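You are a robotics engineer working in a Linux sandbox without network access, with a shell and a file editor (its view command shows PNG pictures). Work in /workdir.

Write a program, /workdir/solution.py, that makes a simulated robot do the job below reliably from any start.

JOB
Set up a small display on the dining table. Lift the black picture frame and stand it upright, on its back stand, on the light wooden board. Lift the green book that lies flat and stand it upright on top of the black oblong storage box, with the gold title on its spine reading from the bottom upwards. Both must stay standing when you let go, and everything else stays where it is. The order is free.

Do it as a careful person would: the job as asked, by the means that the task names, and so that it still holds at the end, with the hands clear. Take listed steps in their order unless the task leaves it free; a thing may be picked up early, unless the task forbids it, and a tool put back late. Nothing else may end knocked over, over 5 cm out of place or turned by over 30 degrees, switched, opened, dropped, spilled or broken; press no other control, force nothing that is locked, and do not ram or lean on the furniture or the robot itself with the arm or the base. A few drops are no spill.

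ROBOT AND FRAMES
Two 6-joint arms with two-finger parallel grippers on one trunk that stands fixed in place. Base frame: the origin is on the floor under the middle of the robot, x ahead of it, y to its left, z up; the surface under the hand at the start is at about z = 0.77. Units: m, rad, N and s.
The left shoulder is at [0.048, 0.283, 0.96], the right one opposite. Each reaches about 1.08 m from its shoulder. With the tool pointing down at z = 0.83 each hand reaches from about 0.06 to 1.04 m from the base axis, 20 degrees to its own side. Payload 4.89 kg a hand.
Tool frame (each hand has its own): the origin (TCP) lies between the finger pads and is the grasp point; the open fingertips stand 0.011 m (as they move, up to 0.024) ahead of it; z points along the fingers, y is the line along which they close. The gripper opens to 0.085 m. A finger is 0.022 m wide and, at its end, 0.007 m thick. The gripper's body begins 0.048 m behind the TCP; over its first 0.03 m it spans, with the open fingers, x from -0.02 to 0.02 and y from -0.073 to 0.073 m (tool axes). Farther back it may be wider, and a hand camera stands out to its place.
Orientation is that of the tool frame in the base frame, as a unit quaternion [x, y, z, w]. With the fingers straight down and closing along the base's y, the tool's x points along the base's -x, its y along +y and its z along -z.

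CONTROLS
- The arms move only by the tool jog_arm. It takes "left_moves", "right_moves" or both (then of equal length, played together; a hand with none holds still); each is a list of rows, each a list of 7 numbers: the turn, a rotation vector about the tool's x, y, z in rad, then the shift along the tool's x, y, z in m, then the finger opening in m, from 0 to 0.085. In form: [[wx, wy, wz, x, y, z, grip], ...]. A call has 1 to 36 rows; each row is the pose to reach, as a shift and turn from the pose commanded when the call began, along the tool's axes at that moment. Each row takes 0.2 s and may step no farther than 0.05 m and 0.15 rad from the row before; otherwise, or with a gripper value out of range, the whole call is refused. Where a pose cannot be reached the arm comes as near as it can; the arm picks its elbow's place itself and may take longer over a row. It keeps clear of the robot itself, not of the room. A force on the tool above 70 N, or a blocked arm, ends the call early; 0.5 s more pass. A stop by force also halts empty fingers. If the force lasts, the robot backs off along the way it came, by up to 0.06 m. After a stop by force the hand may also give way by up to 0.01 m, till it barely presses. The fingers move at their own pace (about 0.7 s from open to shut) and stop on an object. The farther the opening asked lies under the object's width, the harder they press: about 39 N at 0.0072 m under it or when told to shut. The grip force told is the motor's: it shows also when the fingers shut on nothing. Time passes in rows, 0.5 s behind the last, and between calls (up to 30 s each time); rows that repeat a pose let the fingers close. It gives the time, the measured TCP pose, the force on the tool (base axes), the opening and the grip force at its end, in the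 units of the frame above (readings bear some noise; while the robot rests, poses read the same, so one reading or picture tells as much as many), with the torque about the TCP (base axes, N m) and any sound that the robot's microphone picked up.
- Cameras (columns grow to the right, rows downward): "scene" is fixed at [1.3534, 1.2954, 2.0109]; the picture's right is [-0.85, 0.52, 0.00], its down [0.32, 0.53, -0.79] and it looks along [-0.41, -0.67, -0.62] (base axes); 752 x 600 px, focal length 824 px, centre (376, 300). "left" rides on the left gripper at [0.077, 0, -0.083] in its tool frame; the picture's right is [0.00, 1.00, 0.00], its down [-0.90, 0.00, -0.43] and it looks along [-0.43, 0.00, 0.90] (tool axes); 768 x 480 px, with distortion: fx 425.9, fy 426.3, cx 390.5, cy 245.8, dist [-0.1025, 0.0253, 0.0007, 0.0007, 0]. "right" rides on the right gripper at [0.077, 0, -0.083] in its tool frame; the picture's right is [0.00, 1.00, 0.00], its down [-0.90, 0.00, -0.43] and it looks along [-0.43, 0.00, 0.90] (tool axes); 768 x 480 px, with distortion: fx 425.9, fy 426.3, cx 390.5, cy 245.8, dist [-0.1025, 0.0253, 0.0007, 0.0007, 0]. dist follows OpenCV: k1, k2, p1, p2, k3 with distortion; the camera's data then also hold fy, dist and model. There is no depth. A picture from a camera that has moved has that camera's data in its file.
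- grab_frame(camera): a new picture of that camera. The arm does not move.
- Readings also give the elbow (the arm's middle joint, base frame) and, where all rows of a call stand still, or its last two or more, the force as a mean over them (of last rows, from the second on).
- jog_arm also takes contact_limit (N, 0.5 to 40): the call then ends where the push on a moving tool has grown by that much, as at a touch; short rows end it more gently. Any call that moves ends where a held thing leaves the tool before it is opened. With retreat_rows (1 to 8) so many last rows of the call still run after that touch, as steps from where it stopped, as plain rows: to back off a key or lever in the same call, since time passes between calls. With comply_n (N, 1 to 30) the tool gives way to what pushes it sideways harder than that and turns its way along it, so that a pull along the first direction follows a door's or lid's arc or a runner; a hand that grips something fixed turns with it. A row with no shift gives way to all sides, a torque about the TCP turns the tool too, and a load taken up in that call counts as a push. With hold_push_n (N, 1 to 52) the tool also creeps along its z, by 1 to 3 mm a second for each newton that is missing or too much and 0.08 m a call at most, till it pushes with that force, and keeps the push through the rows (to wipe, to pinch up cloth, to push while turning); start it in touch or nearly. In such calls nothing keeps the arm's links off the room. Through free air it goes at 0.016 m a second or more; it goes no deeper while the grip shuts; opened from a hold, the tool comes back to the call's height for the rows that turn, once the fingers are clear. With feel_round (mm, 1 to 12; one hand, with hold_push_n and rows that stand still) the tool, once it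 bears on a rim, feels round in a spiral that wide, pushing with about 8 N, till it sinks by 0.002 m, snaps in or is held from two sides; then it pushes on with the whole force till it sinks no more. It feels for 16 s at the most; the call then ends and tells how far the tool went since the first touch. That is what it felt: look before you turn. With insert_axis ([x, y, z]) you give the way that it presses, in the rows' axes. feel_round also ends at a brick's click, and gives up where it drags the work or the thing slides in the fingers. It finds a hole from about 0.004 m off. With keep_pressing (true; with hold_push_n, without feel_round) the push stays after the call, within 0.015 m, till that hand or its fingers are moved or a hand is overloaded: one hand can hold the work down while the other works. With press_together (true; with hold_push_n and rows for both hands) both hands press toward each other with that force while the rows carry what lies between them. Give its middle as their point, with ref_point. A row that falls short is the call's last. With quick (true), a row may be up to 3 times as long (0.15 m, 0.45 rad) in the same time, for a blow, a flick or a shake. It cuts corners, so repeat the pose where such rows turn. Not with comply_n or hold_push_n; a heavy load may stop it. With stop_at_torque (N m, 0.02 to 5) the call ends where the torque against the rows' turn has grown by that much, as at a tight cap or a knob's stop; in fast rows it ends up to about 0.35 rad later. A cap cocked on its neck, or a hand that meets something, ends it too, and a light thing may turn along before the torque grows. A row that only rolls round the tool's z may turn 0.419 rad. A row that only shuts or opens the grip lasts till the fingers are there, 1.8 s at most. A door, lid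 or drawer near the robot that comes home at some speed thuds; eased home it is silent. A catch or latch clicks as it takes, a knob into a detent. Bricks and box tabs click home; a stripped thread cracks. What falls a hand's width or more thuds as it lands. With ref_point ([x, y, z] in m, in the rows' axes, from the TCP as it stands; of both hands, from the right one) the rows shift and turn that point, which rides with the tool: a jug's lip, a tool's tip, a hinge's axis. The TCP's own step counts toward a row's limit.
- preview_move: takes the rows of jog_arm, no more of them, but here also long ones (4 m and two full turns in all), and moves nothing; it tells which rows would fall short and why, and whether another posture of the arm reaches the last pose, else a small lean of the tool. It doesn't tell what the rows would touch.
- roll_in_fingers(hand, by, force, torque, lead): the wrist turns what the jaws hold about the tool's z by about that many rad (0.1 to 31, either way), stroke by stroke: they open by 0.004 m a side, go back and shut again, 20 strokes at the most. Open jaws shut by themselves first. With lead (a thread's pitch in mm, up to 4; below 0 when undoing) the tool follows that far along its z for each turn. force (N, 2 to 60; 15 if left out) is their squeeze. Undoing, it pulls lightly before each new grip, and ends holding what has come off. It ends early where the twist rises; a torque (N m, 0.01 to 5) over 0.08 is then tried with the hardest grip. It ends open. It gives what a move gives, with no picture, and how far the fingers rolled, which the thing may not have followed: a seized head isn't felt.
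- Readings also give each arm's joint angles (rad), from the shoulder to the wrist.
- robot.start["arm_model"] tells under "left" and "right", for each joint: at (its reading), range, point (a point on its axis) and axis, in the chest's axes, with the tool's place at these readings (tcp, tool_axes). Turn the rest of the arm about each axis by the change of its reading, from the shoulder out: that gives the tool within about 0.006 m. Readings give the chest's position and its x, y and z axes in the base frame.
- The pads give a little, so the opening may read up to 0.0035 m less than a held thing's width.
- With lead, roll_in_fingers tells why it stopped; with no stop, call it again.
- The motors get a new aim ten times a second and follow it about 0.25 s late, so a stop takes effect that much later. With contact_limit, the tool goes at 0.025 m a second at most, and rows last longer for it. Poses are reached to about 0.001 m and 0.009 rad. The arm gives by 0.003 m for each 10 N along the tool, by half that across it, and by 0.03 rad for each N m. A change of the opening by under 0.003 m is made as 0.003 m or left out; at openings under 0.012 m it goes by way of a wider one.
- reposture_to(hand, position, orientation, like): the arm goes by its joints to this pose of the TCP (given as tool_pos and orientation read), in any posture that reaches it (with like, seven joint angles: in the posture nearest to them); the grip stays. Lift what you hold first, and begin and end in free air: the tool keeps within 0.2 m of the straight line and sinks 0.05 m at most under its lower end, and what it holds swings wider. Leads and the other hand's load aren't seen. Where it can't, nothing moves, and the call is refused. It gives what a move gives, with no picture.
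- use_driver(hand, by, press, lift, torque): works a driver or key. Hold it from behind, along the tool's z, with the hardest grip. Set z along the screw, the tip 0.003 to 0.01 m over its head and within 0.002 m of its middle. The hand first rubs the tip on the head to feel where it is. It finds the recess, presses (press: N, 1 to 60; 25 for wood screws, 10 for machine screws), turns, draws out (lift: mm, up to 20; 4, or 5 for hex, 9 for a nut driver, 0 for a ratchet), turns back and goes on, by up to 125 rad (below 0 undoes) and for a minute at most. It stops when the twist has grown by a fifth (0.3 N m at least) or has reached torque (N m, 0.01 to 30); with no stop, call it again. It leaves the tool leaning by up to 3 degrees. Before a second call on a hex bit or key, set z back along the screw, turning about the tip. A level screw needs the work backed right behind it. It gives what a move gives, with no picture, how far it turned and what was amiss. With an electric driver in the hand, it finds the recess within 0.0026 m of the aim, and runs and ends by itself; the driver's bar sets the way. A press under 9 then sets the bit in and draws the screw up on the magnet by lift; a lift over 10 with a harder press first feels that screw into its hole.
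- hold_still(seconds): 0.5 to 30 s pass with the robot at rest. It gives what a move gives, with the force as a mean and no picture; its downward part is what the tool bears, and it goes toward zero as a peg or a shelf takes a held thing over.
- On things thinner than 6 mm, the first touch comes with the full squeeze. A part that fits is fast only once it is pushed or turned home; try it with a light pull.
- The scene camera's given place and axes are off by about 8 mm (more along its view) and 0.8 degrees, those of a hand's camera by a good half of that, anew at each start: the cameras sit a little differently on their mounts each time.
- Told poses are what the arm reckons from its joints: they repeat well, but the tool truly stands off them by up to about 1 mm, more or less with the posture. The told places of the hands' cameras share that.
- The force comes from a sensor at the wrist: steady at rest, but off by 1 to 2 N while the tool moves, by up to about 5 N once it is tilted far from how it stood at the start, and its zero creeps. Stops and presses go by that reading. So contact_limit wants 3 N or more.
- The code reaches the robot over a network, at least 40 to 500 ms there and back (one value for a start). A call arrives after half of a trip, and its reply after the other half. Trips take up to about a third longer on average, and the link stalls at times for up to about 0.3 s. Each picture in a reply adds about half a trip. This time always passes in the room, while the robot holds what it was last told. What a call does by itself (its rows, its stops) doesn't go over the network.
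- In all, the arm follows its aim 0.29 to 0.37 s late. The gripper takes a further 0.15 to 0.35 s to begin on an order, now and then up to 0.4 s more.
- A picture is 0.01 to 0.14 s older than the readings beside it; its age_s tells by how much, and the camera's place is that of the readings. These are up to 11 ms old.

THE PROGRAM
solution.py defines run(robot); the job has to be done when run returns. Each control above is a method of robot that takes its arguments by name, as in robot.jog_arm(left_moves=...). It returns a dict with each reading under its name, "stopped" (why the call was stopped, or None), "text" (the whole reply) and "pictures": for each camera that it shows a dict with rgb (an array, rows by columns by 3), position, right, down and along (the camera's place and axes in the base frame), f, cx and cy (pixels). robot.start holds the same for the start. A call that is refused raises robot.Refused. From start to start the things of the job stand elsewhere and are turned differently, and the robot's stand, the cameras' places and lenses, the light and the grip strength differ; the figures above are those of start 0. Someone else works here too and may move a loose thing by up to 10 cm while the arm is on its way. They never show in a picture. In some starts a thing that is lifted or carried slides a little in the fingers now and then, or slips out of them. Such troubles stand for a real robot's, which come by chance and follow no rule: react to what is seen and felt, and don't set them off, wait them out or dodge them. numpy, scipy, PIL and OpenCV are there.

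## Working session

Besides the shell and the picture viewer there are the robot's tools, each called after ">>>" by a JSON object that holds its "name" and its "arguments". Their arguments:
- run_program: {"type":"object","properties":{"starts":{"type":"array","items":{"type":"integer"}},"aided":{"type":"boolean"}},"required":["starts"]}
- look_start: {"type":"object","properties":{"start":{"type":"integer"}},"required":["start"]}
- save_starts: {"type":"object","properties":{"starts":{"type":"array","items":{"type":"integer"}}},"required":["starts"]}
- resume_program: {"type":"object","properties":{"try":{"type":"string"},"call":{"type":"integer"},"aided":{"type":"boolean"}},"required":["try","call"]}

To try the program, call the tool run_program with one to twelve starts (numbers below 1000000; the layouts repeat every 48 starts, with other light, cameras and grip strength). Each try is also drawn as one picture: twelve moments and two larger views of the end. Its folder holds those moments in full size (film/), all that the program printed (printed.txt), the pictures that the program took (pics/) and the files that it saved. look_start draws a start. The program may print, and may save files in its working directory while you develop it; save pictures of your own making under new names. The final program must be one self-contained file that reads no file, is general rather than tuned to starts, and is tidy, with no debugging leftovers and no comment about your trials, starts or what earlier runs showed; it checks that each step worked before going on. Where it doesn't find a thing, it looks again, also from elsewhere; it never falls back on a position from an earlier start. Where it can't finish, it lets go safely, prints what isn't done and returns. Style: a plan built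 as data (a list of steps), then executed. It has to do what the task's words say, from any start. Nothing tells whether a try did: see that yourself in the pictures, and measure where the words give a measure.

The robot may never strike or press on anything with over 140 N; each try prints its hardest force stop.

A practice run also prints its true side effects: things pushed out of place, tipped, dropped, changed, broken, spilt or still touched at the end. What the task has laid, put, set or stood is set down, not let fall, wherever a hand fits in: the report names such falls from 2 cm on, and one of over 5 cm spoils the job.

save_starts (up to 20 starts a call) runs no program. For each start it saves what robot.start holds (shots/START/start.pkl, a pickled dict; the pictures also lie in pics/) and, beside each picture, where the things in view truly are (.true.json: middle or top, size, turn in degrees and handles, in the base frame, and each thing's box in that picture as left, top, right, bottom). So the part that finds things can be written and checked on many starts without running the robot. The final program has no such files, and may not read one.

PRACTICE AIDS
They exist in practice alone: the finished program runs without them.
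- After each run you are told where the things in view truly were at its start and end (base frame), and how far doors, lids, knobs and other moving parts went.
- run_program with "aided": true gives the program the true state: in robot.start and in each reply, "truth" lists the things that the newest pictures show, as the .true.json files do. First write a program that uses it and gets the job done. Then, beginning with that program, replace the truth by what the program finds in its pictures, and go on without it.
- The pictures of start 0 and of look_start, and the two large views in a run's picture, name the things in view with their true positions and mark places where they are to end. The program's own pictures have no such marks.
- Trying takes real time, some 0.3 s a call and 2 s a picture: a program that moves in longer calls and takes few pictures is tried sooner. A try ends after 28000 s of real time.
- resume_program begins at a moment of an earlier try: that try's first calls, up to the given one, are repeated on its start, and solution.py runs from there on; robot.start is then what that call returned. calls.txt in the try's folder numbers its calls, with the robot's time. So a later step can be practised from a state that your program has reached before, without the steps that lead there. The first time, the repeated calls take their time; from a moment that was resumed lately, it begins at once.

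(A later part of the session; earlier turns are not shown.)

View /workdir/dev/v.png

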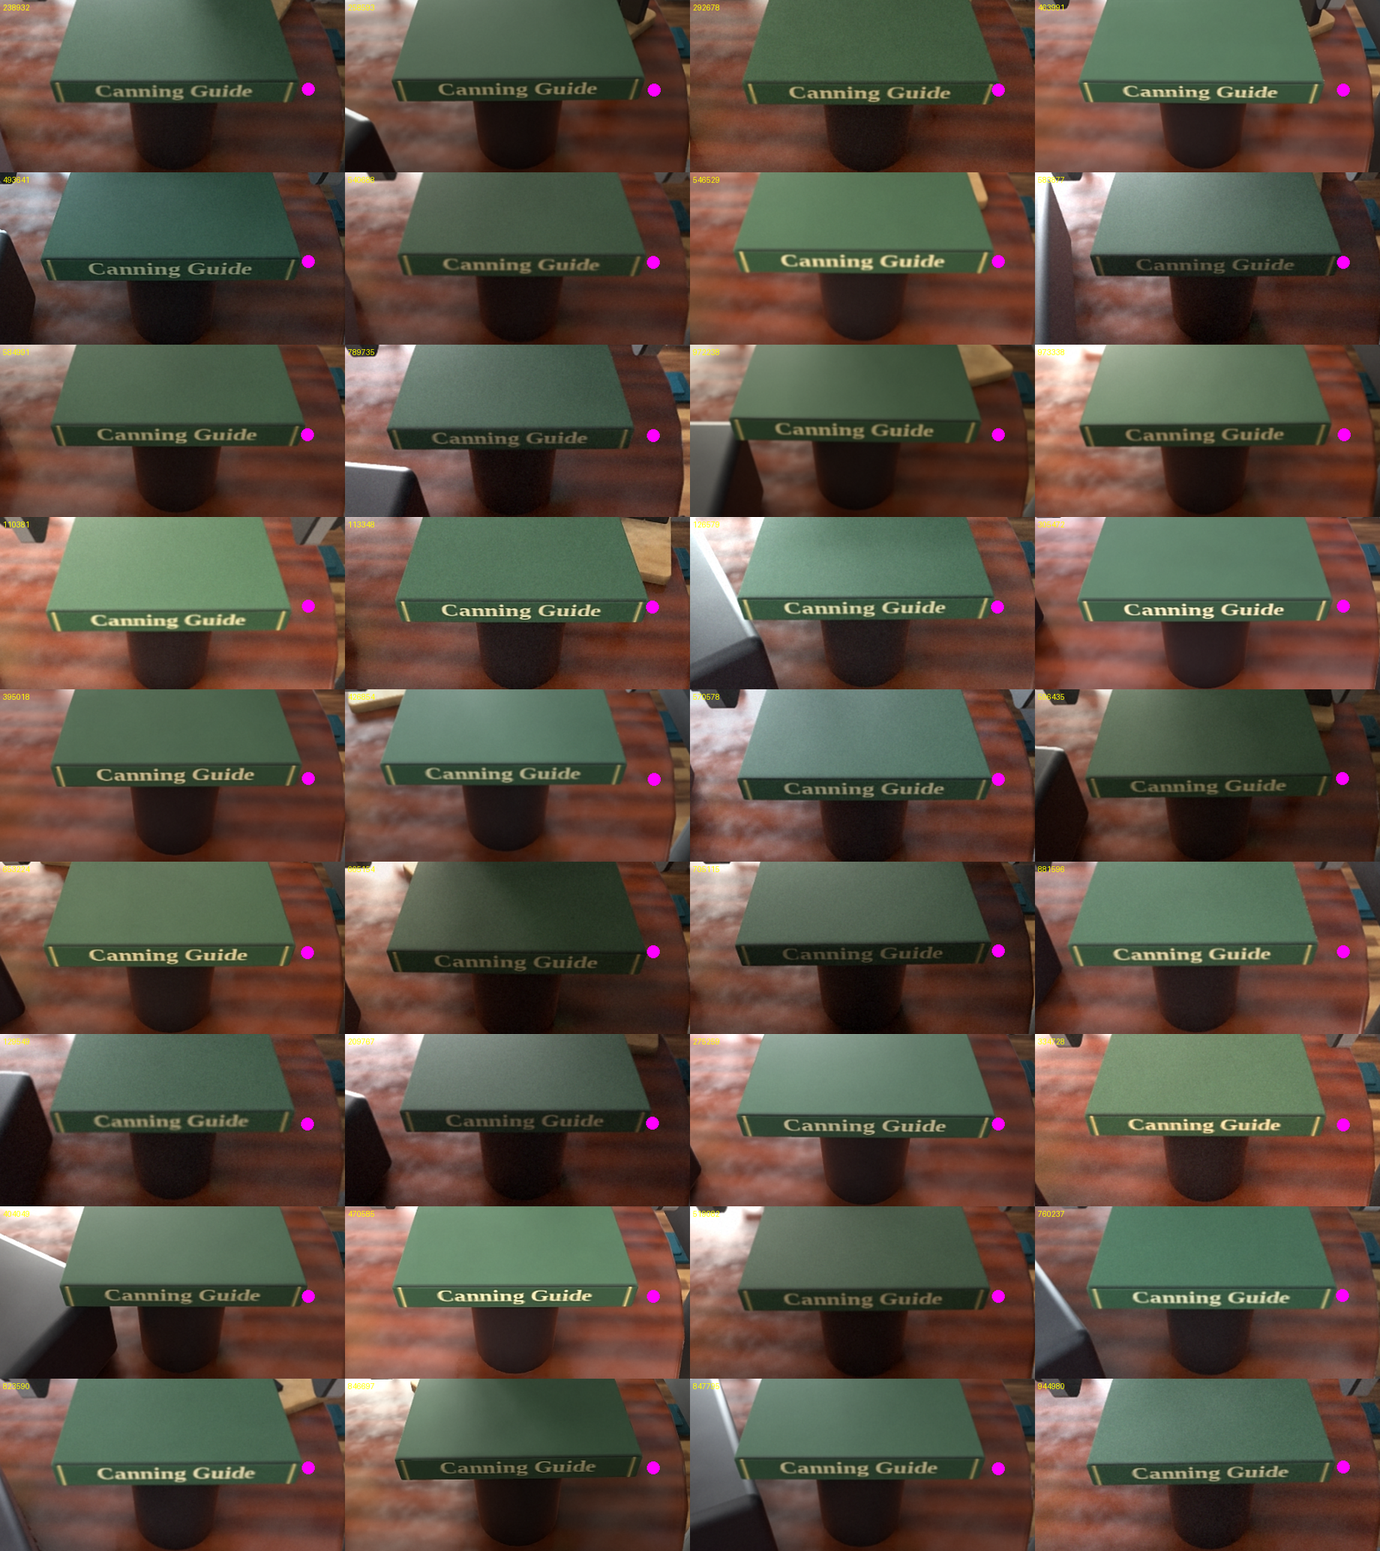

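View /workdir/dev/ends_031.png

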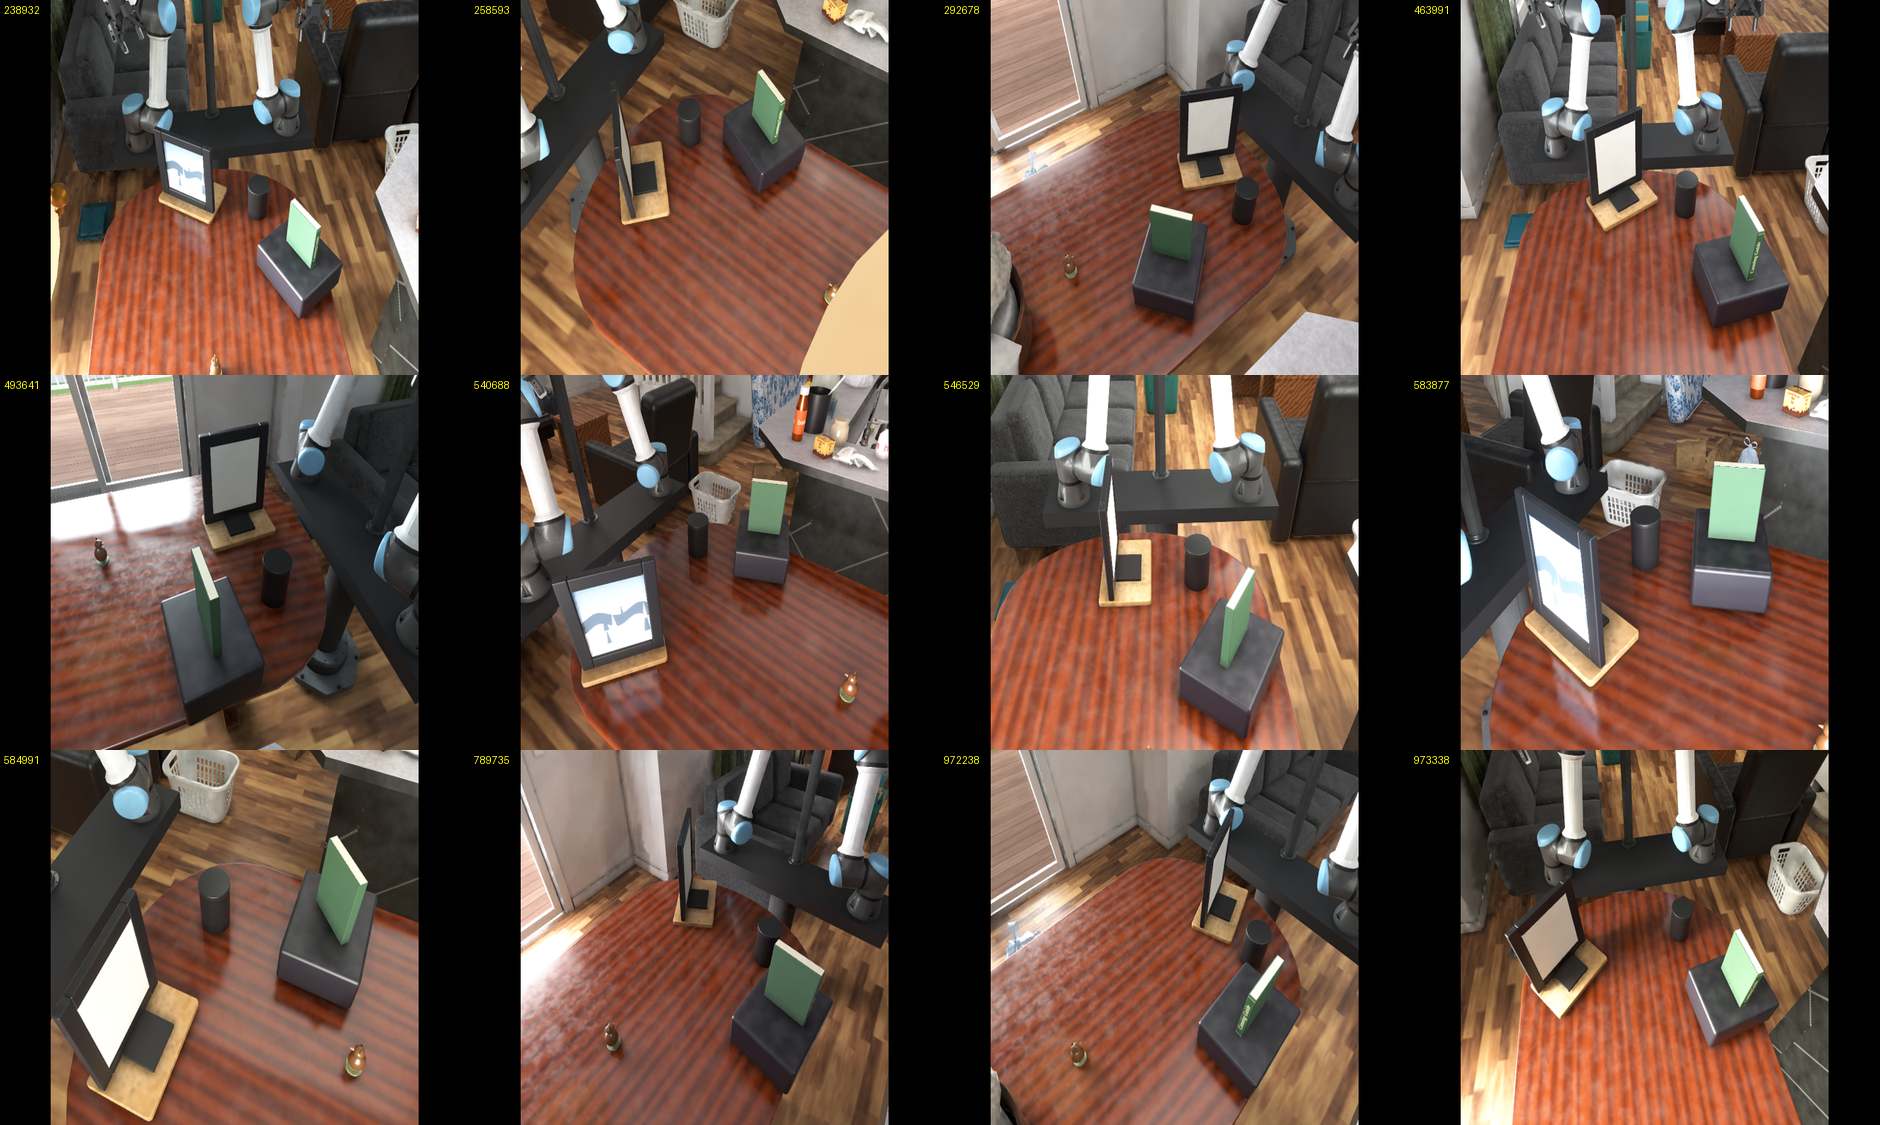

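View /workdir/dev/ends_032.png

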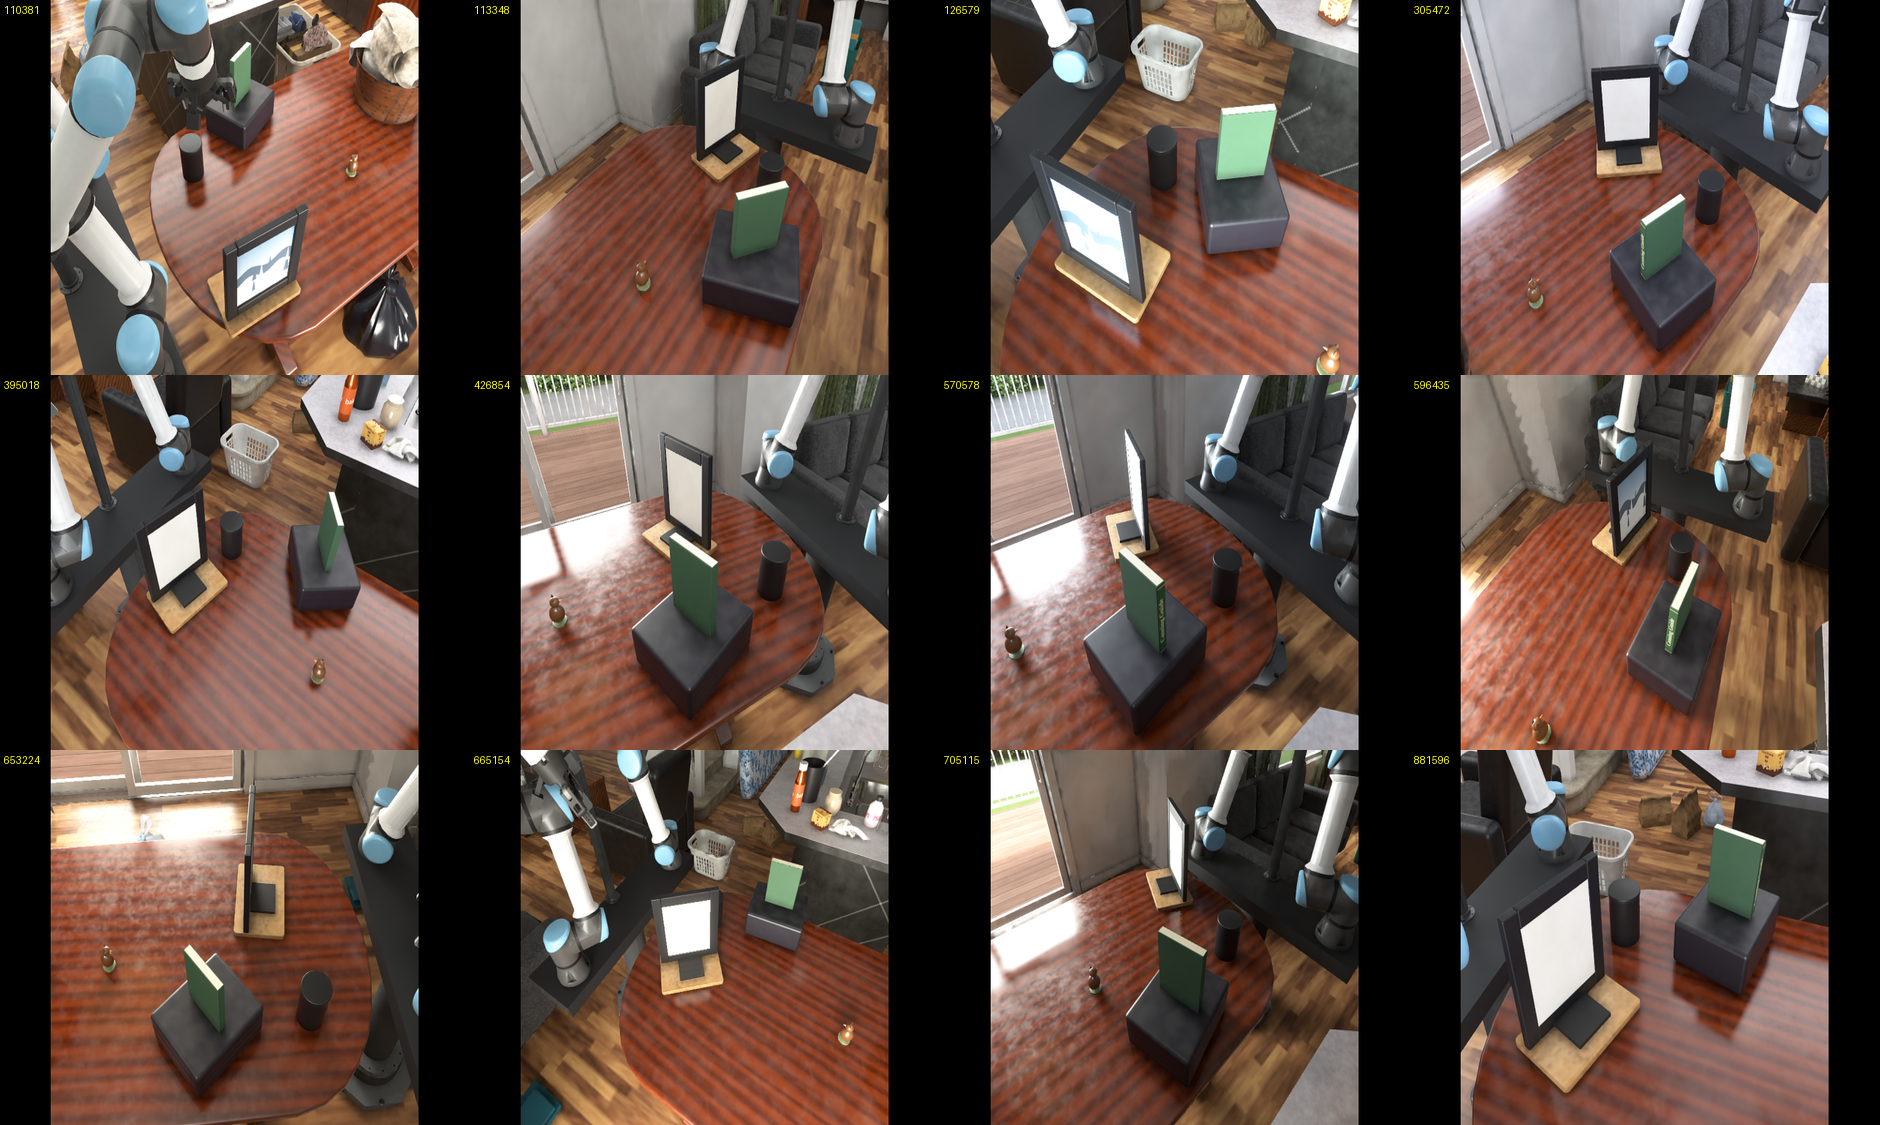

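View /workdir/dev/ends_033.png

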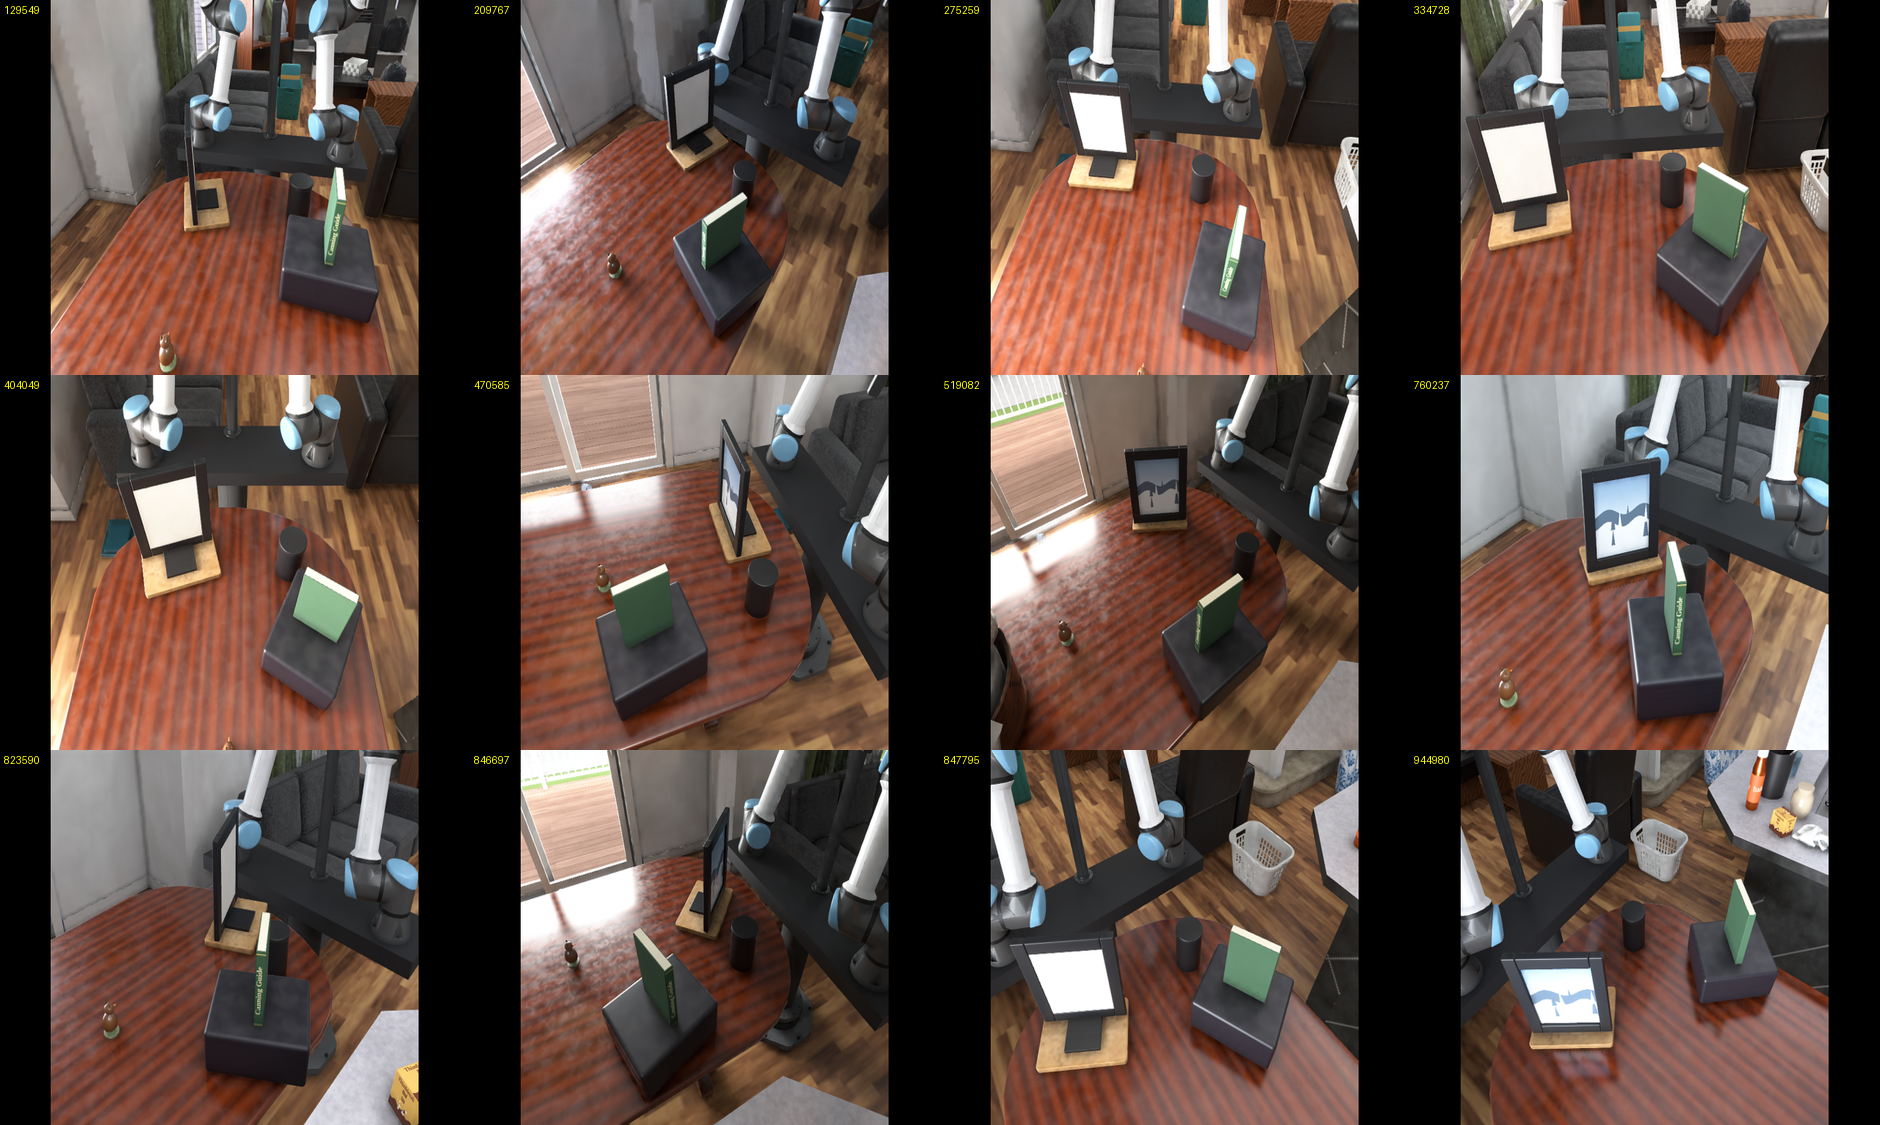

